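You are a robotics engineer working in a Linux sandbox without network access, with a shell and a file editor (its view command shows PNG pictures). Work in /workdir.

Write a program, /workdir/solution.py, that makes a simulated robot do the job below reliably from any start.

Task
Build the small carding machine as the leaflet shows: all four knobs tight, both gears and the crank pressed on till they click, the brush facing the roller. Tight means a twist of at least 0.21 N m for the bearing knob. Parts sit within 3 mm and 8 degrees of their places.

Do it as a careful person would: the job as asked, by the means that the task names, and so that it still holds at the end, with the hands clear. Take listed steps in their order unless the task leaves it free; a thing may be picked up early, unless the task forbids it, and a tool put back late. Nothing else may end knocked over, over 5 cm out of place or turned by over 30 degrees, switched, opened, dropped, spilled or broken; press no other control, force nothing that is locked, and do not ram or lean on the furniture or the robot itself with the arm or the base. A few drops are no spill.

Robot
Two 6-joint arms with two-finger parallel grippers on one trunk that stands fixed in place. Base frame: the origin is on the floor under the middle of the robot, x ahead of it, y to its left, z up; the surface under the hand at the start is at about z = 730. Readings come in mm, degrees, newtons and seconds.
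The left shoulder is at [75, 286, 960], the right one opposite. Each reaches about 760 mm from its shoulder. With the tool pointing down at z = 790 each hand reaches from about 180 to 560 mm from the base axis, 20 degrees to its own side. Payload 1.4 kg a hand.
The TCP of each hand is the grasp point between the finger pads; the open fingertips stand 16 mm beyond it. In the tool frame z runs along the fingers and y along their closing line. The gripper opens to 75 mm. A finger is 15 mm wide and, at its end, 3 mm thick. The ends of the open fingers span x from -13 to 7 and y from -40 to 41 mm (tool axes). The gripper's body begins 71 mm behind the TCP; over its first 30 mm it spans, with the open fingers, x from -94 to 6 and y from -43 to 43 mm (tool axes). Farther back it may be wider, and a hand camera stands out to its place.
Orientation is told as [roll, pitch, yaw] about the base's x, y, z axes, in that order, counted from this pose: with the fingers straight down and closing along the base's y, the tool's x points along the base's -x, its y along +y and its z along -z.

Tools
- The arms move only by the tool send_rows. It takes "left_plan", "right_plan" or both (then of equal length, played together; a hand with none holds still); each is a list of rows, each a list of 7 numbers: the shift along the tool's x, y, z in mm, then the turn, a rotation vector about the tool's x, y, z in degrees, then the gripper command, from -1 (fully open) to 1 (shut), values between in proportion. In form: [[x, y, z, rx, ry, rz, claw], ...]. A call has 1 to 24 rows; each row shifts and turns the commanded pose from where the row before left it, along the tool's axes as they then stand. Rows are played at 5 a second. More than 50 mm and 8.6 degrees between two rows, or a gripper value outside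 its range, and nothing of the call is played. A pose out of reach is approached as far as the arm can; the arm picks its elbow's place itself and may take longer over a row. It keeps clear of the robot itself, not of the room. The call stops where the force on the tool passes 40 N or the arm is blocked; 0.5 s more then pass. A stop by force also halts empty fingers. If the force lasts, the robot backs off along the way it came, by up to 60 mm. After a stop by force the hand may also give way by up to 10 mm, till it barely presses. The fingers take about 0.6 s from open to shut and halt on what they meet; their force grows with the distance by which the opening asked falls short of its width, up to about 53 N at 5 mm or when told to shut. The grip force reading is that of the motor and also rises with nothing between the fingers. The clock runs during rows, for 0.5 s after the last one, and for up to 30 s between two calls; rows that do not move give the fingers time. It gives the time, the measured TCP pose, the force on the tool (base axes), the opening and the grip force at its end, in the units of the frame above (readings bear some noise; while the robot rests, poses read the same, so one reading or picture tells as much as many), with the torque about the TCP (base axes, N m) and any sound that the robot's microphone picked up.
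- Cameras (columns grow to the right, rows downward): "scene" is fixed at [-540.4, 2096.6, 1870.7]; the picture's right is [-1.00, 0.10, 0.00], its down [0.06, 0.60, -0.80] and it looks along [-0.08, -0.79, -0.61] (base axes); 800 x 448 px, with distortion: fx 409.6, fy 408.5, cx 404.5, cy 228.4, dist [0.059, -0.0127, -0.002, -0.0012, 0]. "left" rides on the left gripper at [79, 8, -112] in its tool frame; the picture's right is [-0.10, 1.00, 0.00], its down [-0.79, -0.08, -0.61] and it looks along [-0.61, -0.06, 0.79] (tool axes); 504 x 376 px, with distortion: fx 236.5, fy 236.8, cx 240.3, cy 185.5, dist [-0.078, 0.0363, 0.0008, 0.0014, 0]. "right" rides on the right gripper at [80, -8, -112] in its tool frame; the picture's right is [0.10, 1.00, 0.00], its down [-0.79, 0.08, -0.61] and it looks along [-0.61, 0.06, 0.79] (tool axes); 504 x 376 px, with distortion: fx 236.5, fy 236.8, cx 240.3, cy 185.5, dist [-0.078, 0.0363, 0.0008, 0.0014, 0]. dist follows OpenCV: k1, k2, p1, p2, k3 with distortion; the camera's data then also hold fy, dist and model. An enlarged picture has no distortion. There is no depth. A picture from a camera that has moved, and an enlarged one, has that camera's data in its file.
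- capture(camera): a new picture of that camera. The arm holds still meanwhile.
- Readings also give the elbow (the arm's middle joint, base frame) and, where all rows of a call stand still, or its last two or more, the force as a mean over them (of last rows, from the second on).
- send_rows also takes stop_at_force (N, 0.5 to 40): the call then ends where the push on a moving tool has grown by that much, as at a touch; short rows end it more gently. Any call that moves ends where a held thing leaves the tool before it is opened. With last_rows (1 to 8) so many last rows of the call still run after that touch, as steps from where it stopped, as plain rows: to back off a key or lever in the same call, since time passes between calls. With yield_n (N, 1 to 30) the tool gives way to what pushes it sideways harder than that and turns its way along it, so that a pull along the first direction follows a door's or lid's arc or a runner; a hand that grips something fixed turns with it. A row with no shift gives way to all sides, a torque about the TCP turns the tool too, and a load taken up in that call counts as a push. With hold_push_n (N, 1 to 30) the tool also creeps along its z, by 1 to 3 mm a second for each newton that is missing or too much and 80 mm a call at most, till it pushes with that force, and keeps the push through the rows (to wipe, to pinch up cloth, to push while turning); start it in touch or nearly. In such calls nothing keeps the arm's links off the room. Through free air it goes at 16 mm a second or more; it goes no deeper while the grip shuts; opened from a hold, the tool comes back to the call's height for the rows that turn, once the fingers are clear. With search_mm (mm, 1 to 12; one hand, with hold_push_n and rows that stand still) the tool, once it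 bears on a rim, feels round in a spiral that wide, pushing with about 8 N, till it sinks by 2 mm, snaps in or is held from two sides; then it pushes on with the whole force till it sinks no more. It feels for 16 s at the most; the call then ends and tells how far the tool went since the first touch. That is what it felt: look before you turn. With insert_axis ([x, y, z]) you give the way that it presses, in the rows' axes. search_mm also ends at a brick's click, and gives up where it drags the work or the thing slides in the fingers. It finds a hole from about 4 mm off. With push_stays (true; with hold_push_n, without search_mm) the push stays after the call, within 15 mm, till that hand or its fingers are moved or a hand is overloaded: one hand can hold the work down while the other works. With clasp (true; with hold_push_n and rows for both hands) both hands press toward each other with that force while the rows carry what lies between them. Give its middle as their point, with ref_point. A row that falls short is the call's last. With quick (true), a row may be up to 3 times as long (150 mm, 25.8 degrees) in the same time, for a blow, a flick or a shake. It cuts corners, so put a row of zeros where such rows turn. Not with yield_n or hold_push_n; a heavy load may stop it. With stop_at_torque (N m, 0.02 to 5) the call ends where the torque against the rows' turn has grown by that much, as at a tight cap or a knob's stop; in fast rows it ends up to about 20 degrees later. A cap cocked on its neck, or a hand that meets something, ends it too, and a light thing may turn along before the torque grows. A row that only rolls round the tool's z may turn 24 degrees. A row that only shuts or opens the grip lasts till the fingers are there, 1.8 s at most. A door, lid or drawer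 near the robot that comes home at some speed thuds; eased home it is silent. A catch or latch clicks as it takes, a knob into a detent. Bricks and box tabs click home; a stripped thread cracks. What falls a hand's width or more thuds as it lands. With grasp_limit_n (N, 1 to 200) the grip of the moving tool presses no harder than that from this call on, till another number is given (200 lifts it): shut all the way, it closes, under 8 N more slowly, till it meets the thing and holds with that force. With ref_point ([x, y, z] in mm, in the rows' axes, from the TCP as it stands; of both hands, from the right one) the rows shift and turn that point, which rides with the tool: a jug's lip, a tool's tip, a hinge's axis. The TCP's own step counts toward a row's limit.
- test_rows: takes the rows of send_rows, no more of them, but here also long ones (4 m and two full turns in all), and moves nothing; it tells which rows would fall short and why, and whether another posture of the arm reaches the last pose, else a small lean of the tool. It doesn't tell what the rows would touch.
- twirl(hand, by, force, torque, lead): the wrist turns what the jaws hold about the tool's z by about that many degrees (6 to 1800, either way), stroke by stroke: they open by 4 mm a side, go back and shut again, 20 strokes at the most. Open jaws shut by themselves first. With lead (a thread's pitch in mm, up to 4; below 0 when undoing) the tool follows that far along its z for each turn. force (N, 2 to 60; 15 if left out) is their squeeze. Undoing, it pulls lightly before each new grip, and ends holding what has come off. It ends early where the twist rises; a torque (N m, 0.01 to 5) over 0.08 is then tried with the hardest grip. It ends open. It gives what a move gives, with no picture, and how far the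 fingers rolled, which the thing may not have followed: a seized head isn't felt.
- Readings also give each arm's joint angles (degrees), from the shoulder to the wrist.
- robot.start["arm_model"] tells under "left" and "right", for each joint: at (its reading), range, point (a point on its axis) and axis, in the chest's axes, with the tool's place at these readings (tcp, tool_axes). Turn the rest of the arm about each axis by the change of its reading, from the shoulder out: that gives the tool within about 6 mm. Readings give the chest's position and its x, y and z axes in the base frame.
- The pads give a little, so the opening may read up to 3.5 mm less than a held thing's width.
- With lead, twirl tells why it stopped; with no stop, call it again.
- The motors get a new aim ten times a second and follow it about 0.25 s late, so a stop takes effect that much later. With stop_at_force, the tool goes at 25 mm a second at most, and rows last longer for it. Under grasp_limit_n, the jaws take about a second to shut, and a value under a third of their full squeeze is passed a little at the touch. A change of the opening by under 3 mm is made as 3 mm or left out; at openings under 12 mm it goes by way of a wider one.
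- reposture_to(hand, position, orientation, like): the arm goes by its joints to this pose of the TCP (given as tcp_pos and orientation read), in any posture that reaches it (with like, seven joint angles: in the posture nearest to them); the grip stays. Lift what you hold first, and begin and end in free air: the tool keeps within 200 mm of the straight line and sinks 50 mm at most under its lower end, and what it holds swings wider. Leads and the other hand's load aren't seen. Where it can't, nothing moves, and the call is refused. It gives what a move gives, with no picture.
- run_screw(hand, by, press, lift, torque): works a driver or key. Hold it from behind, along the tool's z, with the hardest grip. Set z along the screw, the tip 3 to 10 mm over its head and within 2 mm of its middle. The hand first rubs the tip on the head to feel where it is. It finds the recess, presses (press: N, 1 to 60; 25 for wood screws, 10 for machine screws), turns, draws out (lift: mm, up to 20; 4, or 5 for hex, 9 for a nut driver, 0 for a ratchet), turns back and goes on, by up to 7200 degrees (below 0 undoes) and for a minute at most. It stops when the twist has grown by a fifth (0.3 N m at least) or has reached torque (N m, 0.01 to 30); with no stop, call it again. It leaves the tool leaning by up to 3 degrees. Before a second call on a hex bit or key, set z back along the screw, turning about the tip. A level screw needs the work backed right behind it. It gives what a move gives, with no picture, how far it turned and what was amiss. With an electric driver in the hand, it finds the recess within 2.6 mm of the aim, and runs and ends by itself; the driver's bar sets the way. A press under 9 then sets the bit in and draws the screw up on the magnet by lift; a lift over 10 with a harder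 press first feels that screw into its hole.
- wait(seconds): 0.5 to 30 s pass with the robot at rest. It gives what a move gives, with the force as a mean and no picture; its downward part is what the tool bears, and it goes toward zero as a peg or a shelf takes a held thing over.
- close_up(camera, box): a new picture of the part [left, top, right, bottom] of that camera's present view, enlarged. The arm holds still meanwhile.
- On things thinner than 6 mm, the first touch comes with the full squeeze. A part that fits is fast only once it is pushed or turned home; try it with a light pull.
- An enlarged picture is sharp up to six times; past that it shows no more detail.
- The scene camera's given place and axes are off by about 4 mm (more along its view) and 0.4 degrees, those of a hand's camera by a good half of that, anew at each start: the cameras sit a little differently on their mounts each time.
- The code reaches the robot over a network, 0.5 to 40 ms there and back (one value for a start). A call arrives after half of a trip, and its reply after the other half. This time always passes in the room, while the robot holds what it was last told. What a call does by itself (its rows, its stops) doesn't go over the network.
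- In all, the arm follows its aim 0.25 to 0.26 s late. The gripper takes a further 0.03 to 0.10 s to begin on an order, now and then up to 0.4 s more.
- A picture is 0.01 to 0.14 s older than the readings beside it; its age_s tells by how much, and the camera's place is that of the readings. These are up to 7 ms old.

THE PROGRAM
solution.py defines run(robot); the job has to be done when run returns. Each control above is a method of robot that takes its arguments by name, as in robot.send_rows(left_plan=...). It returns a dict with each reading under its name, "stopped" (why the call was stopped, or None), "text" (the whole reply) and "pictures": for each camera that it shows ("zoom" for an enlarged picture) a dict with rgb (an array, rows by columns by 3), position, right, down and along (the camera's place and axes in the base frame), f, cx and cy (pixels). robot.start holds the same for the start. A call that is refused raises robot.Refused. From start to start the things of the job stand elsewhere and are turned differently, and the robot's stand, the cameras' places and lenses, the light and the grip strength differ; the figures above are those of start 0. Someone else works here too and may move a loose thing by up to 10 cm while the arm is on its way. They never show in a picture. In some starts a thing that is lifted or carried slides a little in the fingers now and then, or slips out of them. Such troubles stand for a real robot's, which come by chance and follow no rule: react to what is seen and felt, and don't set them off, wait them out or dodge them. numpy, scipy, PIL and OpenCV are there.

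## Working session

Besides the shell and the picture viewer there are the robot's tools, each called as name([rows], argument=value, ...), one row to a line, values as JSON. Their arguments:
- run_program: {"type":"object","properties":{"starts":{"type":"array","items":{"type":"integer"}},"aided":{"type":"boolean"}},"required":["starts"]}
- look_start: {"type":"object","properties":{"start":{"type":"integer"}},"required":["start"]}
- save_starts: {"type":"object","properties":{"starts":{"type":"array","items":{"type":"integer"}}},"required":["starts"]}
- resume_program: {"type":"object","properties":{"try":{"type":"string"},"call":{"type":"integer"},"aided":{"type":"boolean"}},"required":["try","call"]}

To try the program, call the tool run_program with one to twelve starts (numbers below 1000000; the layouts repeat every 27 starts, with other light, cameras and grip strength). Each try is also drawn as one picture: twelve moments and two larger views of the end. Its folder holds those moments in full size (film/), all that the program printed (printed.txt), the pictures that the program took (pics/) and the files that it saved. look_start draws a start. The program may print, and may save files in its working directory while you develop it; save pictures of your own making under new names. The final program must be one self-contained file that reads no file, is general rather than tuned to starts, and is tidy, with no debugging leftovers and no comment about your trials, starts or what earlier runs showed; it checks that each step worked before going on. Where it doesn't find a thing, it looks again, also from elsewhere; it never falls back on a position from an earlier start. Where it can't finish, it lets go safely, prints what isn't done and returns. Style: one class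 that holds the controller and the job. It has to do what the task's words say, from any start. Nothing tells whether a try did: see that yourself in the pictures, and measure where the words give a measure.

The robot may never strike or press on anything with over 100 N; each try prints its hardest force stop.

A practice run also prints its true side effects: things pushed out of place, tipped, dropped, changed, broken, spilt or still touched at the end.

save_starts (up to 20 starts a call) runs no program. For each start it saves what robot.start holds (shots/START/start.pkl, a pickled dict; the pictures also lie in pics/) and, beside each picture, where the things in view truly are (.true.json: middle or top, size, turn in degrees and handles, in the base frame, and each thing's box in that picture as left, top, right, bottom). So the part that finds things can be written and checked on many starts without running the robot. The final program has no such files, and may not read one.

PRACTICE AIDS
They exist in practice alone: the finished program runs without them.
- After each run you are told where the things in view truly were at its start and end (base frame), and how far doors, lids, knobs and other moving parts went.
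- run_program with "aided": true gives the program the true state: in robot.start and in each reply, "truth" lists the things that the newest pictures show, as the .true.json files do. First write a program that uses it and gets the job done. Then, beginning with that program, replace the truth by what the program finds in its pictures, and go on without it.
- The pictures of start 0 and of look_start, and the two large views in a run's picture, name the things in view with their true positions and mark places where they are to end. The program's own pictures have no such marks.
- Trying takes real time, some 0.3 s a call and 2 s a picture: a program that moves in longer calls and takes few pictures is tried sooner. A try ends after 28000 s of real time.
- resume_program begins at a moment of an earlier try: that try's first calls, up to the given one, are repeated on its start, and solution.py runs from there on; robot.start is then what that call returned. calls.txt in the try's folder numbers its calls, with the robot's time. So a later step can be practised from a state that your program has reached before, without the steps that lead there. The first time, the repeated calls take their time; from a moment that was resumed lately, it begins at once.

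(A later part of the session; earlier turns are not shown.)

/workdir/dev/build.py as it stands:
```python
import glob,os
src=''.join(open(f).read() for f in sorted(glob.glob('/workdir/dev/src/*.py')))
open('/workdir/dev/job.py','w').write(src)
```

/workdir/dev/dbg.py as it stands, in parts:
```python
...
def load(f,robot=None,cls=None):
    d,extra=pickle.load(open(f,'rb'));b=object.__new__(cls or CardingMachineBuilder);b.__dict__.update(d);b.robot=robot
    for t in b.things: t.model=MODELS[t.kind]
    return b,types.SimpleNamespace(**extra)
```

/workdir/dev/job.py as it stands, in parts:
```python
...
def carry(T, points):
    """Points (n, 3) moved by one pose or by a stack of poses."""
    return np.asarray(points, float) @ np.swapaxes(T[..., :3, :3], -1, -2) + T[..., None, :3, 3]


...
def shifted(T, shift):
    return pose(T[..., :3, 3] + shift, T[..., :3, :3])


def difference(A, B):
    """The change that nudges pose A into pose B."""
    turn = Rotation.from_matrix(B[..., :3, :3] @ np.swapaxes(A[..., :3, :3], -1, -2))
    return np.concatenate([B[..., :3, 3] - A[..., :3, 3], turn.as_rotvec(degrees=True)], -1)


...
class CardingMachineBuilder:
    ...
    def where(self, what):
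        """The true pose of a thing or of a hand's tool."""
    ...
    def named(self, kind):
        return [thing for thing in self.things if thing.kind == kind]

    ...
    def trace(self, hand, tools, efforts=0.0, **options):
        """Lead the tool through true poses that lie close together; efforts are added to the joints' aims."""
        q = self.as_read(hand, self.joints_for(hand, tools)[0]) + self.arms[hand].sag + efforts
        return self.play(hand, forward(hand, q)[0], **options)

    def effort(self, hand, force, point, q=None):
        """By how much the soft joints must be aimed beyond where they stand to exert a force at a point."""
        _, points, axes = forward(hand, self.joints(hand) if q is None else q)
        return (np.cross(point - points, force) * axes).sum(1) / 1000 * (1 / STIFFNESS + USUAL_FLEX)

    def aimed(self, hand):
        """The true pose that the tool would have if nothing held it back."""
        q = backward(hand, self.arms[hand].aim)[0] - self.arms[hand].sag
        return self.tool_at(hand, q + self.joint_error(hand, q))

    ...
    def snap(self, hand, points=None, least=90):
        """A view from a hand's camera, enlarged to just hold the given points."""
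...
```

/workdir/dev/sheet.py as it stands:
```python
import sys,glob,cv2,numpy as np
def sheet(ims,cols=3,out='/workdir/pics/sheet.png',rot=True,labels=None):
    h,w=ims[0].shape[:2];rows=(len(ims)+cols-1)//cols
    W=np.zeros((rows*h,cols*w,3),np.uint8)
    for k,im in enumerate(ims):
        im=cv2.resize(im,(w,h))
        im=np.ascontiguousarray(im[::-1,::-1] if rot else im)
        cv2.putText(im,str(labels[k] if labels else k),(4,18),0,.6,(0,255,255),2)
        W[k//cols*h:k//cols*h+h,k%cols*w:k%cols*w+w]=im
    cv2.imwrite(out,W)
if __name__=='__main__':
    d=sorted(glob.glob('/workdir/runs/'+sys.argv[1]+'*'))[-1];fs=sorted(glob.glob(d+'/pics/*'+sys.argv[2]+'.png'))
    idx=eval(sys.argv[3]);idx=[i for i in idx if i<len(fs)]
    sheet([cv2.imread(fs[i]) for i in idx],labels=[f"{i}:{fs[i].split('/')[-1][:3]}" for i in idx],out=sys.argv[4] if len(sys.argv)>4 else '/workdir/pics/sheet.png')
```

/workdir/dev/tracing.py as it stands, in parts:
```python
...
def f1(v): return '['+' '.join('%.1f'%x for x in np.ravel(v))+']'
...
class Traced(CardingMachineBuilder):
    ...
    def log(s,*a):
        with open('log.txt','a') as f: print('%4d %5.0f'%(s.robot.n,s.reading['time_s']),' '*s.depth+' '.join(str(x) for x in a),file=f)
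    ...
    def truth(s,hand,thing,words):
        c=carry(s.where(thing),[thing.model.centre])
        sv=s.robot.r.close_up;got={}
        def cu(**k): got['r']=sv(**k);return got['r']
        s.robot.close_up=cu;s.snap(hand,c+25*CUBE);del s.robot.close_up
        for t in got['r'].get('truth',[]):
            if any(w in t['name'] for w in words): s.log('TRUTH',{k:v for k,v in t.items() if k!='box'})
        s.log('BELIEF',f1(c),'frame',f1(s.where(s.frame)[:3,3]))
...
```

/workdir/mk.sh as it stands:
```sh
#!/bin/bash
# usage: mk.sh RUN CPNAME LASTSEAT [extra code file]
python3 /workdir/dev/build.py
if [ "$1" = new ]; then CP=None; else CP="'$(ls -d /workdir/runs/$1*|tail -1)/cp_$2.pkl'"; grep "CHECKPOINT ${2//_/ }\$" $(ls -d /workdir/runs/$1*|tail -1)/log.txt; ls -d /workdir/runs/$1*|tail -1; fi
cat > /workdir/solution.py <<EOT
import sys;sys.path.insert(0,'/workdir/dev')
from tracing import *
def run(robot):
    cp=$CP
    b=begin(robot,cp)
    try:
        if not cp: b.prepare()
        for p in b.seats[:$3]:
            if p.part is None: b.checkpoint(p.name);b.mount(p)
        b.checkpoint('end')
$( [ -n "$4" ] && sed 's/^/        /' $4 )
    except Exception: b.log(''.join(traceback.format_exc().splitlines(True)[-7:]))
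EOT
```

```bash
cd /workdir; cat dev/tracing.py dev/x1.py dev/lg.sh dev/ed.py
```

```text
"""dev-only tracing subclass"""
from dbg import *
import traceback
def f1(v): return '['+' '.join('%.1f'%x for x in np.ravel(v))+']'
class Counter:
    def __init__(s,r): s.r=r;s.n=0;s.spent={};s.t0=time.time();s.start=r.start;s.Refused=r.Refused
    def __getattr__(s,k):
        f=getattr(s.r,k)
        def g(**kw):
            s.n+=1;t=time.time();r=f(**kw);s.spent[k]=s.spent.get(k,0)+time.time()-t;return r
        return g
class Traced(CardingMachineBuilder):
    depth=0;pics=True;npic=0
    def log(s,*a):
        with open('log.txt','a') as f: print('%4d %5.0f'%(s.robot.n,s.reading['time_s']),' '*s.depth+' '.join(str(x) for x in a),file=f)
    def absorb(s,views):
        c0={v.hand:s.camera(v.hand) for v in views};l0=[t.local for t in s.things]
        super().absorb(views)
        show=[(t,l) for t,l in zip(s.things,l0) if isinstance(t.parent,str) or t is s.focus or t is s.frame]
        s.npic+=1
        s.log('look#%d'%s.npic,''.join(v.hand[0] for v in views),'cam',*[f1(difference(c0[h],s.camera(h))[:3]) for h in c0],*['| %s %.2f/%.0f %s'%(t.kind,t.support,t.mass,f1(difference(l,t.local)) if t is not s.frame else '') for t,l in show])
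        if s.pics:
            os.makedirs('o',exist_ok=True);ims=[overlay(s,v) for v in views]
            cv2.imwrite('o/%03d.jpg'%s.npic,np.hstack(ims))
    focus=None
    def knob_height(s,*a):
        r=super().knob_height(*a);s.log('height %.2f'%r);return r
    def best_stroke(s,*a):
        r=super().best_stroke(*a);s.log('stroke',r[0],r[2],f1(r[1][0,:3,2]));return r
    def play(s,hand,aims,opening=None,**o):
        r=super().play(hand,aims,opening,**o)
        if not r or s.reading.get('sound'): s.log('STOP' if not r else 'SOUND',hand,s.reading['stopped'],s.reading.get('sound'),'' if s.reading['stopped'] else [l for l in s.reading['text'].split('\n') if 'reach' in l] if not r else '','q',f1(s.read_joints(hand)))
        return r
    def settle(s,hand,goal,spots,tol,way=Z,lead=()):
        n=s.robot.n;super().settle(hand,goal,spots,tol,way,lead);s.log('settle',hand,s.robot.n-n,'miss',f1(carry(s.where(hand),spots)-carry(goal,spots)))
    def stir(s,hand,goal,way,radius,p):
        a=difference(goal,s.where(hand));super().stir(hand,goal,way,radius,p);s.log('stir',radius,f1(a),'->',f1(difference(goal,s.where(hand))))
    def plan(s,thing,starts,ends):
        r=super().plan(thing,starts,ends);s.log('plan',thing.kind,'%.1f'%r[0].cost,*['%s at%s z%s'%(h.hand,f1(h.tool[:3,3]),f1(h.tool[:3,2])) for h in r]);return r
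    def fingers(s,hand,o):
        super().fingers(hand,o);s.log('fingers',hand,'%.0f'%o,'->',s.opening(hand))
    def offset(s,thing,place):
        r=super().offset(thing,place)
        if sys._getframe(1).f_code.co_name not in ("way_out","tell","screw","knob_height"): s.log('offset short',f1(r[0]),'entry',place.entry,'aside',f1(r[1]))
        return r
    def find(s,thing,views,near=None):
        r=super().find(thing,views,near);s.log('find',thing.kind,r,'%.2f'%thing.support,f1(carry(thing.local,[thing.model.centre])+[540,-30,739]),'up',f1(thing.local[:3,2]));return r
    def truth(s,hand,thing,words):
        c=carry(s.where(thing),[thing.model.centre])
        sv=s.robot.r.close_up;got={}
        def cu(**k): got['r']=sv(**k);return got['r']
        s.robot.close_up=cu;s.snap(hand,c+25*CUBE);del s.robot.close_up
        for t in got['r'].get('truth',[]):
            if any(w in t['name'] for w in words): s.log('TRUTH',{k:v for k,v in t.items() if k!='box'})
        s.log('BELIEF',f1(c),'frame',f1(s.where(s.frame)[:3,3]))
    def checkpoint(s,name):
        s.log('real %.0f'%(time.time()-s.robot.t0),{k:round(v) for k,v in s.robot.spent.items()});s.log('CHECKPOINT',name);save(s,'cp_%s.pkl'%name.replace(' ','_'),n=s.robot.n)
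def wrap(name):
    def f(s,*a,**k):
        d=[x.name if hasattr(x,'name') else x.kind if hasattr(x,'kind') else x for x in a if isinstance(x,str) or hasattr(x,'kind')]
        for x in a:
            if hasattr(x,'slot'): s.focus=x
        s.log('>',name,*d);s.depth+=1
        try: return getattr(CardingMachineBuilder,name)(s,*a,**k)
        except Trouble as e:
            if not getattr(e,'told',0): s.log('TROUBLE',e);e.told=1
            raise
        finally: s.depth-=1
    setattr(Traced,name,f)
for n in 'mount put_down inspect survey grasp hand_over engage release seated screw press drag recover'.split():
    if hasattr(CardingMachineBuilder,n): wrap(n)
def begin(robot,cp=None):
    r=Counter(robot)
    if not cp: return Traced(r)
    b,x=load(cp,r,Traced);r.n=x.n;b.depth=0
    fresh=leaflet()
    for a,c in zip(fresh,b.seats): a.part=c.part
    b.seats=fresh
    return b
place=b.seats[15];goal=place.poses[0]
hand='left';thing=b.arms[hand].load;b.focus=thing;hands=list(SIDE)
way=b.where(b.frame)[:3,:3]@place.way
T=b.target(place,goal,0)@inverse(thing.local)
b.trace(hand,np.array([T]*8),np.interp(range(8),(0,2,5,7),(.3,1,1,0))[:,None]*b.effort(hand,-4*way,b.where(thing)[:3,3]))
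b.release(thing,b.frame);b.absorb(b.views_of(thing,hands));b.offset(thing,place)
opts=b.pressing_poses(thing,place)
for o in opts[:6]: b.log(o[0],f1(o[1][:3,2]),f1(o[1][:3,0]),'lag %.0f'%o[3])
hand,tool,tip,lag=opts[0];hands=[hand]
def at(s): return b.target(place,goal,s)@tool
b.rest(OTHER[hand]);b.fingers(hand,STRADDLE);b.travel(hand,b.joints_for(hand,at(14))[0])
b.absorb(b.views_of(thing,hands));s=b.offset(thing,place)[0][0]
b.settle(hand,at(s),[tip],1.2,way,(6,3))
b.checkpoint('ready')
def tell(x): b.log(x,'F',f1(b.reading[hand+'_ft_force']),b.reading.get('sound'),f1(difference(at(0),b.where(hand))))
for n in (7,9,11,13,15,17,19,22,25):
    e=b.effort(hand,-n*way,carry(at(0),[tip])[0]);T=at(0)
    b.trace(hand,np.array([T]*7),np.minimum(np.arange(1,8)/5,1)[:,None]*e);tell('n %d'%n);snd=b.reading.get('sound')
    if b.reading['stopped']: break
    b.trace(hand,np.array([T]*4),np.linspace(1,0,5)[1:,None]*e)
    b.loosen(b.frame,[2,2,0,0,0,.5]);b.loosen(thing,[1,0,0,0,0,0]);b.absorb(b.views_of(thing,hands));b.offset(thing,place);b.log('frame',f1(difference(FRAME_HOME,b.frame.local)))
    if snd: break
b.glide(hand,at(15));b.loosen(thing,[1,0,0,0,0,0]);b.absorb(b.views_of(thing,hands));b.offset(thing,place)
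b.checkpoint('pushed')
#!/bin/bash
d=$(ls -d /workdir/runs/$1*|tail -1); grep -v "settle\|fingers\|CHECKPOINT" $d/log.txt | sed -E 's/ cam (\[[^]]*\] ?)+//; s/  +\|/ |/g' | cut -c1-${2:-170}
def edit(f,*pairs):
    f='/workdir/dev/src/'+f;s=open(f).read()
    for a,b in pairs:
        assert s.count(a)==1,(s.count(a),a)
        s=s.replace(a,b)
    open(f,'w').write(s)
def method(f,name,text):
    """replace a method (or function) by text"""
    import re
    f='/workdir/dev/src/'+f;s=open(f).read()
    m=re.search(r'^( *)(@staticmethod\n *)?def '+name+r'\(',s,re.M);ind=m.group(1)
    e=re.search(r'^(?: {0,%d})(def |@|# -|class |[A-Z_]+ =)'%len(ind),s[m.end():],re.M)
    end=m.end()+e.start() if e else len(s)
    open(f,'w').write(s[:m.start()]+(text.strip('\n')+('\n\n' if ind else '\n\n\n') if text else '')+s[end:])
```

```bash
cd /workdir; ls pics | head -80; dev/lg.sh 040 200; ls runs/040*; cat runs/040*/printed.txt | head -30; cat dev/dbg.py; cat dev/see.py
```

```text
leaf.png
s0.png
s1.png
s2.png
s3.png
s4.png
s5.png
sheet.png
sheet2.png
1027  1377 real 0 {}
1028  1379 > release large gear frame
1032  1381 look#171 lr| frame 0.80/292 
1032  1381 offset short [2.6] entry 10.5 aside [1.0]
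1032  1381 offset short [2.6] entry 10.5 aside [1.0]
1032  1381 left [0.7 0.4 -0.6] [-0.7 0.4 -0.6] lag 93
1032  1381 right [0.9 -0.1 -0.5] [-0.5 -0.2 -0.8] lag 83
1032  1381 right [0.7 -0.2 -0.7] [-0.7 -0.2 -0.7] lag 106
1032  1381 left [0.7 0.2 -0.7] [-0.7 0.2 -0.7] lag 112
1032  1381 right [0.7 -0.4 -0.6] [-0.7 -0.4 -0.6] lag 93
1032  1381 left [0.9 -0.1 -0.5] [-0.5 -0.2 -0.8] lag 110
1038  1393 look#172 l| frame 0.86/184 
1038  1393 offset short [2.3] entry 10.5 aside [0.4]
1041  1396 real 10 {'send_rows': 7, 'close_up': 1}
1042  1398 n 7 F [-8.0 2.0 0.5] None [0.2 0.7 -1.0 0.3 -0.2 0.1]
1044  1399 look#173 l| frame 0.82/190 
1044  1399 offset short [3.5] entry 10.5 aside [0.3]
1044  1399 frame [0.7 0.1 0.0 0.0 -0.1 0.2]
1045  1401 n 9 F [-9.0 -0.7 0.1] None [0.3 -0.4 -1.1 0.1 0.0 -0.1]
1047  1402 look#174 l| frame 0.81/188 
1047  1402 offset short [4.0] entry 10.5 aside [0.3]
1047  1402 frame [0.5 0.0 -0.0 0.0 -0.1 0.1]
1048  1405 n 11 F [-8.6 -4.1 -0.4] None [1.0 -0.3 -1.3 -0.0 -0.1 0.1]
1050  1406 look#175 l| frame 0.83/190 
1050  1406 offset short [4.0] entry 10.5 aside [0.3]
1050  1406 frame [0.6 0.0 -0.0 0.0 -0.1 0.1]
1051  1408 n 13 F [-13.5 -0.2 -0.7] None [1.1 -0.5 -1.3 -0.0 -0.1 0.1]
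1053  1410 look#176 l| frame 0.83/187 
1053  1410 offset short [4.1] entry 10.5 aside [0.3]
1053  1410 frame [0.7 0.0 -0.0 0.0 -0.1 0.1]
1054  1412 n 15 F [-14.5 0.2 -0.2] None [1.6 0.5 -1.5 -0.2 -0.3 0.5]
1056  1413 look#177 l| frame 0.82/188 
1056  1413 offset short [4.3] entry 10.5 aside [0.3]
1056  1413 frame [0.7 -0.1 -0.0 0.0 -0.1 0.2]
1057  1416 n 17 F [-16.0 -0.4 0.6] None [1.9 -0.2 -1.1 -0.1 -0.3 0.3]
1059  1417 look#178 l| frame 0.84/188 
1059  1417 offset short [4.5] entry 10.5 aside [0.3]
1059  1417 frame [0.9 -0.0 -0.0 0.0 -0.1 0.2]
1060  1419 n 19 F [-18.3 0.8 -2.1] None [3.6 0.7 -1.1 0.0 -0.9 0.5]
1062  1420 look#179 l| frame 0.85/186 
1062  1420 offset short [4.5] entry 10.5 aside [0.3]
1062  1420 frame [1.8 0.2 -0.0 0.0 -0.1 -0.2]
1063  1423 n 22 F [-12.1 7.3 -4.2] None [34.2 17.5 9.8 -0.4 -6.6 4.8]
1065  1424 look#180 l| frame 0.31/185 
1065  1424 offset short [4.6] entry 10.5 aside [0.3]
1065  1424 frame [6.6 -0.7 -0.0 0.0 -0.1 -1.3]
1066  1426 n 25 F [-18.4 0.7 0.2] None [29.1 0.9 22.9 -0.7 -8.9 3.5]
1068  1428 look#181 l| frame 0.30/180 
1068  1428 offset short [4.6] entry 10.5 aside [0.3]
1068  1428 frame [8.4 -0.7 -0.0 0.0 -0.1 0.3]
1070  1429 look#182 l| frame 0.32/180 
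1070  1429 offset short [4.6] entry 10.5 aside [0.3]
1070  1429 real 48 {'send_rows': 38, 'close_up': 4}
calls.txt
cp_end.pkl
cp_pushed.pkl
cp_ready.pkl
film
film.png
log.txt
o
pics
printed.txt
solution.py
import sys,pickle,time,os,types
sys.path.insert(0,'/workdir/dev')
import job
from job import *
from sheet import sheet
np.set_printoptions(precision=2,suppress=True,linewidth=170)
def overlay(b,view,things=None,z=1,text=''):
    im=cv2.resize(np.clip(view.rgb,0,255).astype(np.uint8)[...,::-1],None,fx=z,fy=z)
    cs,_=cv2.findContours(cv2.resize(view.covered,None,fx=z,fy=z),cv2.RETR_LIST,cv2.CHAIN_APPROX_NONE);cv2.drawContours(im,cs,-1,(120,0,120),1)
    for t in things or [t for t in b.things if not t.lost]:
        l=b.outline(view,t,3/z)
        if l is None: continue
        lk,pl=b.edge_profiles(view,l,.5);hit=(lk*(np.abs(pl)<1.5)).max(1)
        for u,h in zip(l.pixel,hit):
            im[int((u[1]+.5)*z),int((u[0]+.5)*z)]=(255,255,0) if h>.25 else (255,0,255)
    im=np.ascontiguousarray(im[::-1,::-1]);cv2.putText(im,text,(4,im.shape[0]-6),0,.45,(0,255,255),1)
    return im
def save(b,f,**extra):
    r=b.robot;b.robot=None;ms=[t.model for t in b.things]
    for t in b.things: t.model=None
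    d={k:v for k,v in b.__dict__.items() if not callable(v)};d['reading']={k:v for k,v in b.reading.items() if k!='pictures'}
    pickle.dump((d,extra),open(f,'wb'));b.robot=r
    for t,m in zip(b.things,ms): t.model=m
def load(f,robot=None,cls=None):
    d,extra=pickle.load(open(f,'rb'));b=object.__new__(cls or CardingMachineBuilder);b.__dict__.update(d);b.robot=robot
    for t in b.things: t.model=MODELS[t.kind]
    return b,types.SimpleNamespace(**extra)
import sys,glob,cv2,numpy as np
from sheet import sheet
d=sorted(glob.glob('/workdir/runs/'+sys.argv[1]+'*'))[-1];ims=[];lab=[]
for a in sys.argv[2:]:
    n,*k=a.split(':');im=cv2.imread(f'{d}/o/{int(n):03d}.jpg');c=im.shape[1]//504
    for j in ([int(x) for x in k] or range(c)): ims.append(im[:,504*j:504*j+504]);lab.append(f'{n}:{j}')
sheet(ims,min(len(ims),4 if len(ims)>6 or len(ims)==4 else 3),rot=False,labels=lab)
```

View /workdir/pics/leaf.png

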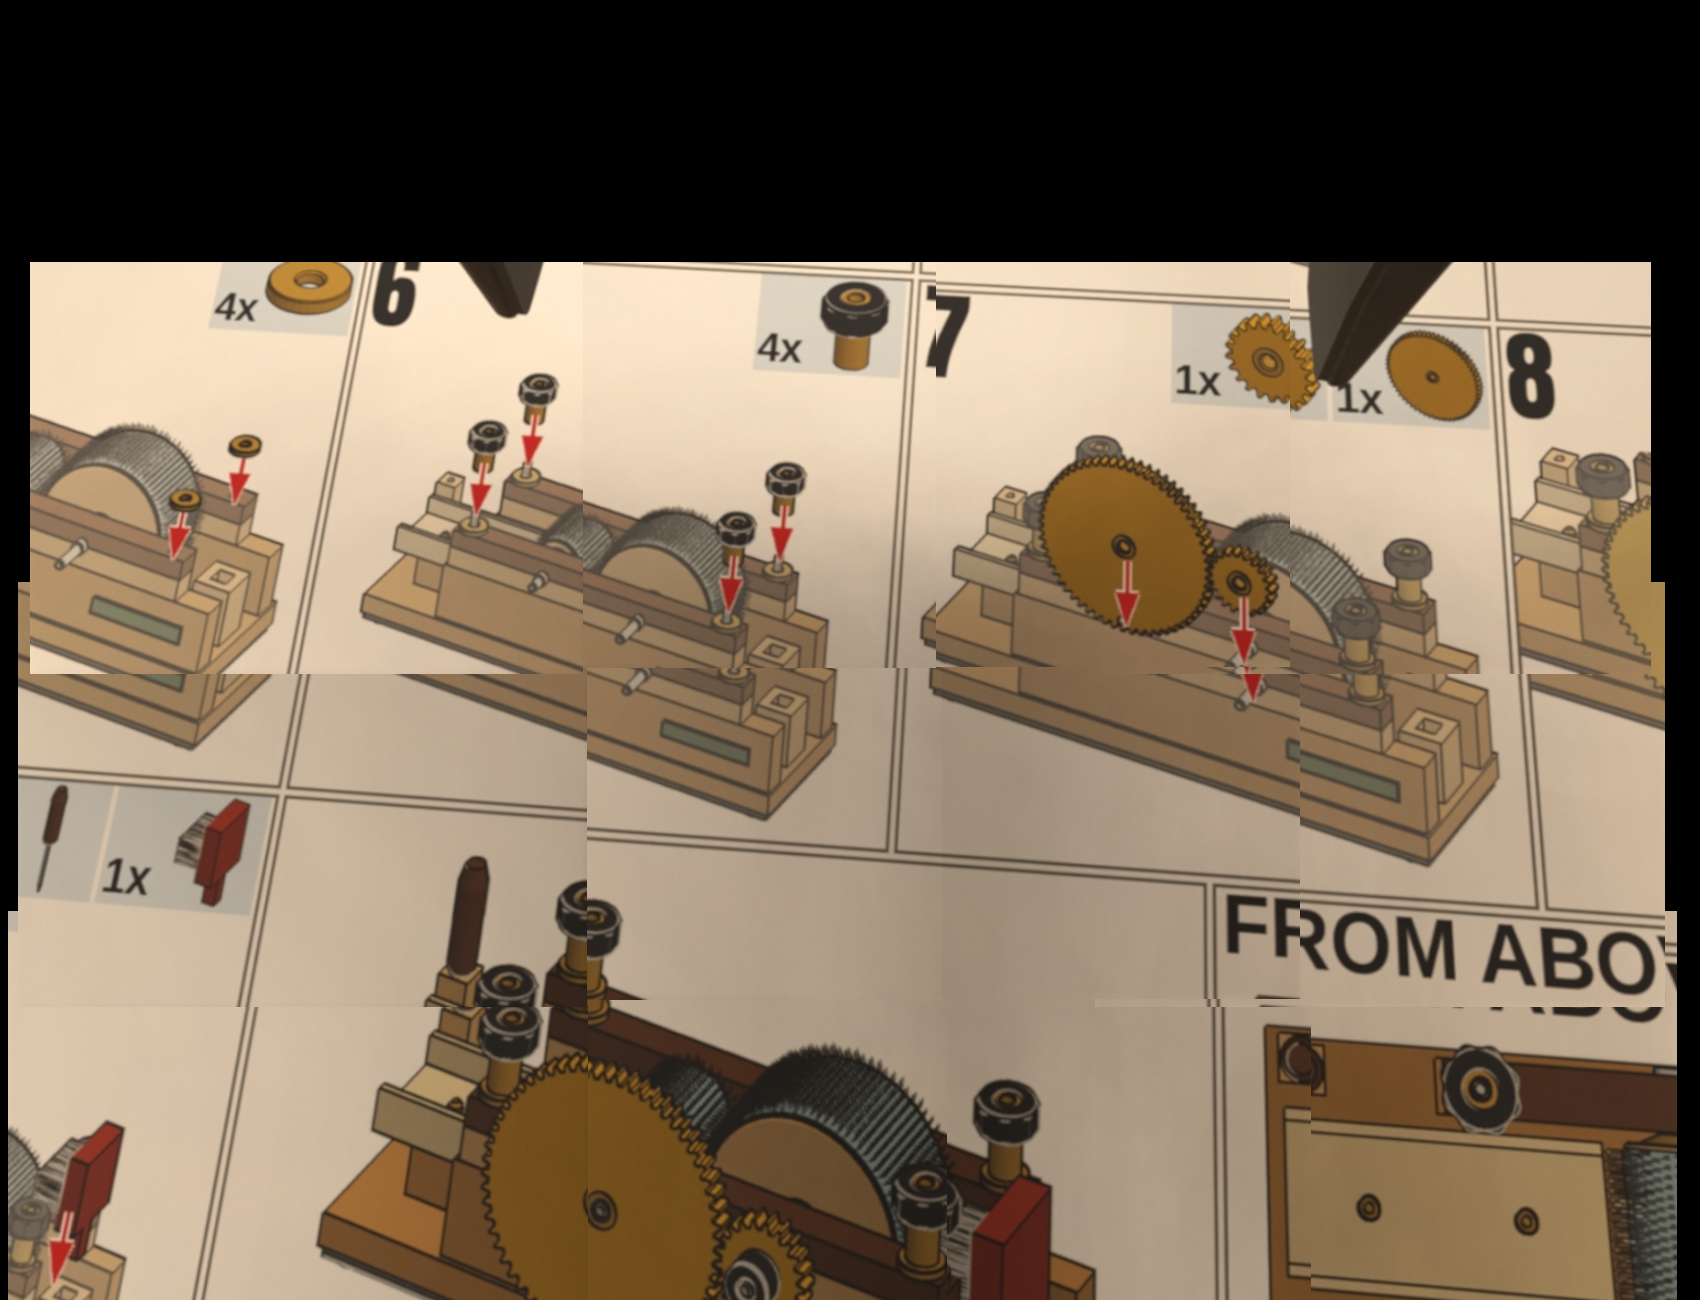

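```bash
cd /workdir; python3 dev/see.py 040 171 172 178 179 182
```

```text
(no output)
```

View /workdir/pics/sheet.png

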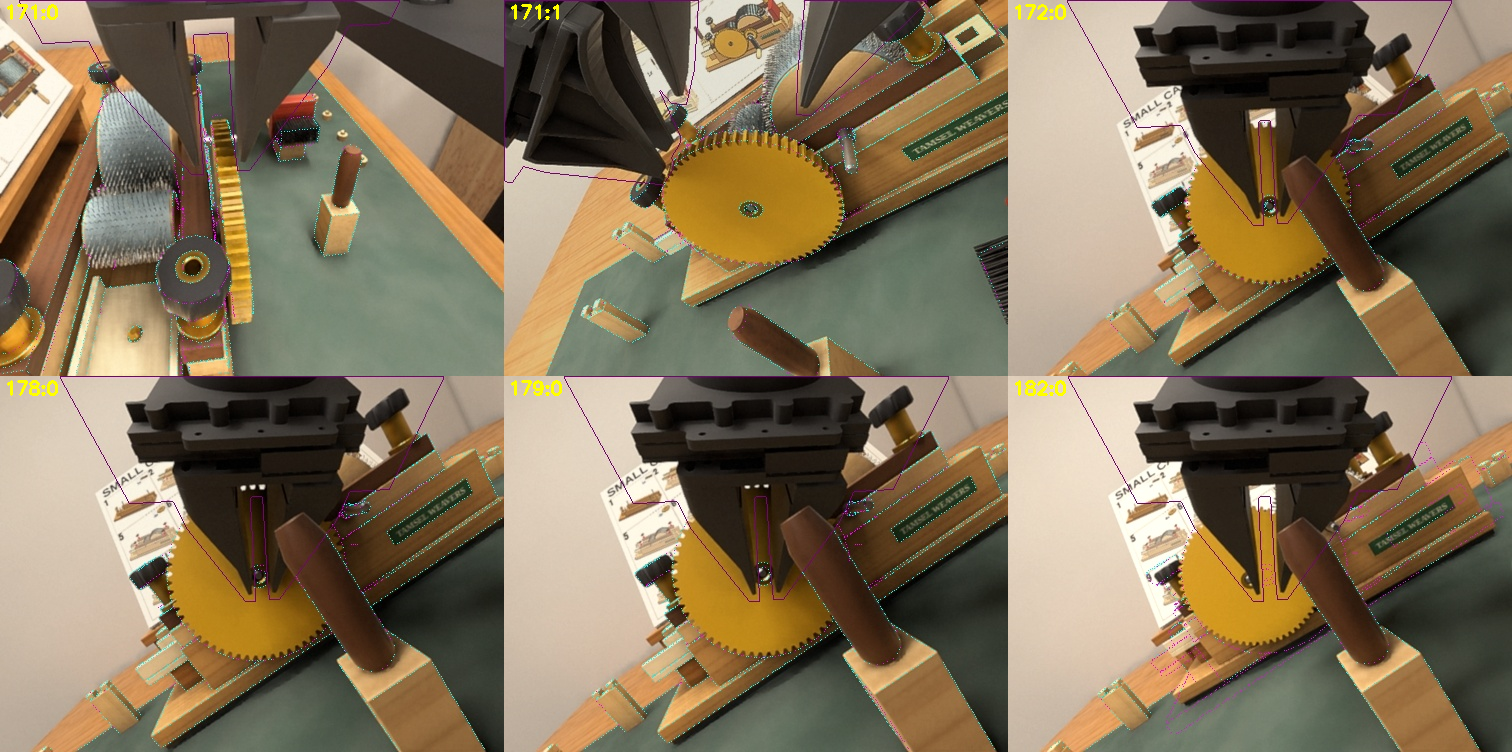

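```bash
cd /workdir; grep -h "SOUND" runs/*/log.txt | head; grep -il "click\|thud" runs/*/*.txt | head -20; tail -15 runs/040*/calls.txt | cut -c1-250; python3 - <<E
import pickle,sys
sys.path.insert(0,'dev')
from dbg import *
b,x=load(__import__('glob').glob('runs/040*/cp_pushed.pkl')[0])
print(b.reading.keys());print(b.reading['text'])
E
```

```text
1056 1413.3 s close_up
1057 1415.6 s send_rows
1058 1416.9 s send_rows
1059 1416.9 s close_up
1060 1419.2 s send_rows
1061 1420.5 s send_rows
1062 1420.5 s close_up
1063 1422.8 s send_rows
1064 1424.1 s send_rows
1065 1424.1 s close_up
1066 1426.4 s send_rows
1067 1427.8 s send_rows
1068 1427.8 s close_up
1069 1429.1 s send_rows
1070 1429.1 s close_up
dict_keys(['stopped', 'text', 'time_s', 'left_tcp_pos', 'left_orientation', 'left_ft_force', 'left_moment', 'left_width', 'left_finger_force', 'left_joint angles', 'left_elbow', 'right_tcp_pos', 'right_orientation', 'right_ft_force', 'right_moment', 'right_width', 'right_finger_force', 'right_joint angles', 'right_elbow', "left joints allow a turn about the tool's z of", 'chest position', 'chest axes'])
time_s: 1429.1
left_tcp_pos: [400.9, 43.1, 824.0]
left_orientation: [39.8, -34.9, -28.0]
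left_ft_force: [0.3, -1.2, 0.4]
left_moment: [-0.03, 0.0, 0.02]
left_width: 12.7
left_finger_force: 0.0
left_joint angles: [52.3, 40.8, 0.0, 95.0, 31.9, 139.8, 31.6]
left_elbow: [178.0, 148.0, 1160.2]
right_tcp_pos: [270.2, -314.1, 1013.7]
right_orientation: [1.6, -15.6, -1.3]
right_ft_force: [0.3, 0.3, 0.2]
right_moment: [0.01, -0.03, -0.06]
right_width: 41.7
right_finger_force: 0.0
right_joint angles: [-5.2, -17.5, 0.0, 110.9, 71.1, 87.3, -3.8]
right_elbow: [1.0, -295.0, 1211.9]
left joints allow a turn about the tool's z of: [150.0, -80.0]
chest position: [0.0, 0.0, 960.1]
chest axes: [[1.0, 0.0, 0.0], [0.0, 1.0, 0.0], [0.0, 0.0, 1.0]]
```

```bash
cd /workdir; python3 - <<'E'
s=open('dev/tracing.py').read()
s=s.replace("""s.spent[k]=s.spent.get(k,0)+time.time()-t;return r""","""s.spent[k]=s.spent.get(k,0)+time.time()-t
            odd={a:v for a,v in r.items() if not a.startswith(('left','right','chest')) and a not in ('stopped','text','time_s','pictures','truth')}
            lines=[l for l in r.get('text','').split('\\n') if l and not l.startswith(('left','right','chest','time_s'))] if k!='close_up' else []
            if odd or lines:
                with open('log.txt','a') as f: print('%4d       ODD'%s.n,k,odd,lines,file=f)
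            return r""")
s=s.replace("""    def truth(s,hand,thing,words):
        c=carry(s.where(thing),[thing.model.centre])
""","""    def truth(s,hand,thing,words,at=None,size=25):
        c=carry(s.where(thing),[thing.model.centre]);c0=c if at is None else np.array([at])
""").replace("s.snap(hand,c+25*CUBE)","s.snap(hand,c0+size*CUBE,20)").replace("        for t in got['r'].get('truth',[]):\n","        s.log('names',[t['name'] for t in got['r'].get('truth',[])])\n        for t in got['r'].get('truth',[]):\n")
open('dev/tracing.py','w').write(s)
E
cat > dev/x1.py <<'E'
place=b.seats[15];goal=place.poses[0]
thing=b.named('large gear')[0];b.focus=thing
way=b.where(b.frame)[:3,:3]@place.way
hand,tool,tip,lag='left',None,None,0
hands=[hand]
T=b.aimed(hand);tip=np.array([-6,0,16.]);P=carry(T,[tip])[0]
rim=carry(b.where(b.frame),[[-64,75,40]])[0]
def tell(x): b.log(x,'F',f1(b.reading[hand+'_ft_force']),f1(difference(T,b.where(hand))));b.truth(hand,thing,['gear','roller','frame','base'],rim,2)
tell('start')
T=shifted(T,-2.3*way)
for n in (3,5,7,10,13,16):
    e=b.effort(hand,-n*way,P)
    b.trace(hand,np.array([T]*7),np.minimum(np.arange(1,8)/5,1)[:,None]*e);tell('n %d'%n)
    b.trace(hand,np.array([T]*4),np.linspace(1,0,5)[1:,None]*e)
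E
./mk.sh 040 ready 15 dev/x1.py
```

```text
1041  1396 CHECKPOINT ready
/workdir/runs/040_start22
```

resume_program(try="040_start22", call=1041, aided=true)

```text
start 22: the program ran to its end; ended at 1396 s after 1 calls; force stops 0; side effects: none; picture: runs/041_start22/film.png
truly, at the start (base frame, mm): feed chute middle [314.0, 145.0, 749.0], turned -2.0 degrees; bearing block middle [395.0, 378.0, 747.0], turned 0.0 degrees; bearing cap middle [395.0, -338.0, 746.0], turned 0.0 degrees; brass washer middle [260.0, -70.0, 749.0], turned -90.0 degrees; brass washer middle [260.0, -120.0, 749.0], turned -90.0 degrees; bearing block middle [374.0, 474.0, 744.0], turned 171.0 degrees; bearing cap middle [395.0, -386.0, 746.0], turned 0.0 degrees; brass washer middle [260.0, -170.0, 749.0], turned -90.0 degrees; brass washer middle [260.0, -220.0, 749.0], turned -90.0 degrees; large carding roller middle [467.0, 277.0, 798.0], turned -90.0 degrees; small carding roller middle [474.0, -243.0, 768.0], turned -90.0 degrees; packer brush middle [335.0, -93.0, 777.0], turned -90.0 degrees; batt pick middle [335.0, 25.0, 793.0], turned -90.0 degrees; bearing knob middle [264.0, 246.0, 755.0], turned -121.0 degrees; bearing knob middle [353.0, -23.0, 755.0], turned 92.0 degrees; bearing knob middle [210.0, -129.0, 746.0], turned 163.0 degrees
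truly, at the end (base frame, mm): feed chute middle [485.0, 127.0, 797.0], turned 90.0 degrees; bearing block middle [444.0, 6.0, 813.0], turned -90.0 degrees; bearing cap middle [446.0, 6.0, 828.0], turned 90.0 degrees; brass washer middle [525.0, 113.0, 837.0], turned -91.0 degrees; brass washer middle [445.0, 113.0, 837.0], turned -121.0 degrees; bearing block middle [526.0, 5.0, 813.0], turned 90.0 degrees; bearing cap middle [526.0, 5.0, 828.0], turned 90.0 degrees; brass washer middle [525.0, -103.0, 837.0], turned -111.0 degrees; brass washer middle [446.0, -103.0, 837.0], turned 147.0 degrees; large carding roller middle [472.0, -35.0, 821.0], turned -91.0 degrees; small carding roller middle [480.0, 46.0, 821.0], turned -90.0 degrees; packer brush middle [335.0, -94.0, 777.0], turned -90.0 degrees; batt pick middle [335.0, 25.0, 793.0], turned -90.0 degrees; bearing knob middle [525.0, 113.0, 855.0], turned -83.0 degrees; bearing knob middle [525.0, -103.0, 855.0], turned -1.0 degrees; bearing knob middle [445.0, 113.0, 855.0], turned -119.0 degrees
```

```bash
cd /workdir; cat runs/041*/log.txt | cut -c1-600
```

```text
1041  1396 real 0 {}
1041  1396 CHECKPOINT end
1041  1396 start F [-1.3 0.2 1.0] [-0.7 0.7 -0.5 0.2 0.1 0.2]
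1041  1396 names ['feed chute', 'bearing block', 'bearing cap', 'brass washer', 'brass washer', 'bearing block', 'bearing cap', 'brass washer', 'large carding roller', 'small carding roller', 'packer brush', 'batt pick', 'bearing knob', 'bearing knob', 'bearing knob', 'bearing knob']
1041  1396 TRUTH {'name': 'large carding roller', 'centre': [472.0, -35.0, 821.0], 'size': [109.0, 109.0, 130.0], 'yaw': -91.0, 'tilt': 90, 'foot_top_z': [757.0, 885.0]}
1041  1396 TRUTH {'name': 'small carding roller', 'centre': [480.0, 46.0, 821.0], 'size': [49.0, 49.0, 117.0], 'yaw': -90.0, 'tilt': 90, 'foot_top_z': [787.0, 854.0]}
1041  1396 BELIEF [429.8 36.5 820.9] frame [488.9 -5.4 738.8]
1042  1396   File "/workdir/dev/job.py", line 1348, in play
    self.take_reading(self.robot.send_rows(**{hand + '_plan': rows.round(4).tolist()}, **options))
                      ~~~~~~~~~~~~~~~~~~~~^^^^^^^^^^^^^^^^^^^^^^^^^^^^^^^^^^^^^^^^^^^^^^^^^^^^^^^
  File "/workdir/dev/tracing.py", line 10, in g
    s.n+=1;t=time.time();r=f(**kw);s.spent[k]=s.spent.get(k,0)+time.time()-t
                           ^
UnboundLocalError: cannot access local variable 'f' where it is not associated with a value
```

```bash
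cd /workdir; sed -i "s/with open('log.txt','a') as f: print('%4d       ODD'%s.n,k,odd,lines,file=f)/with open('log.txt','a') as out: print('%4d       ODD'%s.n,k,odd,lines,file=out)/" dev/tracing.py; sed -i "s/;b.truth(hand,thing,\['gear','roller','frame','base'\],rim,2)//" dev/x1.py; ./mk.sh 040 ready 15 dev/x1.py
```

```text
1041  1396 CHECKPOINT ready
/workdir/runs/040_start22
```

resume_program(try="040_start22", call=1041)

```text
start 22: the program ran to its end; ended at 1415 s after 12 calls; force stops 0; side effects: none; picture: runs/042_start22/film.png
truly, at the start (base frame, mm): feed chute middle [314.0, 145.0, 749.0], turned -2.0 degrees; bearing block middle [395.0, 378.0, 747.0], turned 0.0 degrees; bearing cap middle [395.0, -338.0, 746.0], turned 0.0 degrees; brass washer middle [260.0, -70.0, 749.0], turned -90.0 degrees; brass washer middle [260.0, -120.0, 749.0], turned -90.0 degrees; bearing block middle [374.0, 474.0, 744.0], turned 171.0 degrees; bearing cap middle [395.0, -386.0, 746.0], turned 0.0 degrees; brass washer middle [260.0, -170.0, 749.0], turned -90.0 degrees; brass washer middle [260.0, -220.0, 749.0], turned -90.0 degrees; large carding roller middle [467.0, 277.0, 798.0], turned -90.0 degrees; small carding roller middle [474.0, -243.0, 768.0], turned -90.0 degrees; packer brush middle [335.0, -93.0, 777.0], turned -90.0 degrees; batt pick middle [335.0, 25.0, 793.0], turned -90.0 degrees; bearing knob middle [264.0, 246.0, 755.0], turned -121.0 degrees; bearing knob middle [353.0, -23.0, 755.0], turned 92.0 degrees; bearing knob middle [210.0, -129.0, 746.0], turned 163.0 degrees
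truly, at the end (base frame, mm): feed chute middle [486.0, 127.0, 797.0], turned 90.0 degrees; bearing block middle [445.0, 6.0, 813.0], turned -90.0 degrees; bearing cap middle [446.0, 6.0, 828.0], turned 90.0 degrees; brass washer middle [446.0, 113.0, 837.0], turned -121.0 degrees; bearing block middle [526.0, 5.0, 813.0], turned 90.0 degrees; bearing cap middle [526.0, 5.0, 828.0], turned 90.0 degrees; brass washer middle [525.0, -103.0, 837.0], turned -111.0 degrees; brass washer middle [446.0, -103.0, 837.0], turned 147.0 degrees; large carding roller middle [472.0, -35.0, 821.0], turned -91.0 degrees; small carding roller middle [480.0, 46.0, 821.0], turned -90.0 degrees; packer brush middle [335.0, -94.0, 777.0], turned -90.0 degrees; batt pick middle [335.0, 25.0, 793.0], turned -90.0 degrees; bearing knob middle [526.0, 113.0, 855.0], turned -83.0 degrees; bearing knob middle [525.0, -103.0, 855.0], turned -1.0 degrees; bearing knob middle [446.0, 113.0, 855.0], turned -119.0 degrees; bearing knob middle [445.0, -103.0, 855.0], turned 42.0 degrees
```

```bash
cd /workdir; cat runs/042*/log.txt | cut -c1-400
```

```text
1041  1396 real 0 {}
1041  1396 CHECKPOINT end
1041  1396 start F [-1.3 0.2 1.0] [-0.7 0.7 -0.5 0.2 0.1 0.2]
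1042  1398 n 3 F [-3.7 0.5 0.0] [-0.9 0.7 -1.6 0.1 0.3 -0.0]
1044  1401 n 5 F [-5.6 0.2 0.2] [-0.2 1.4 -3.0 0.3 0.2 0.1]
1046  1404 n 7 F [-7.2 1.4 -1.0] [0.2 0.8 -1.2 0.2 0.3 0.4]
1048  1408 n 10 F [-9.9 0.0 0.4] [0.9 -0.0 -2.1 -0.1 0.0 0.3]
1050  1411 n 13 F [-12.5 -1.0 -0.2] [1.6 1.5 -2.0 -0.0 -0.3 0.4]
1052  1414 n 16 F [-14.9 -1.0 -0.4] [2.3 0.2 -2.7 -0.4 -0.4 0.2]
```

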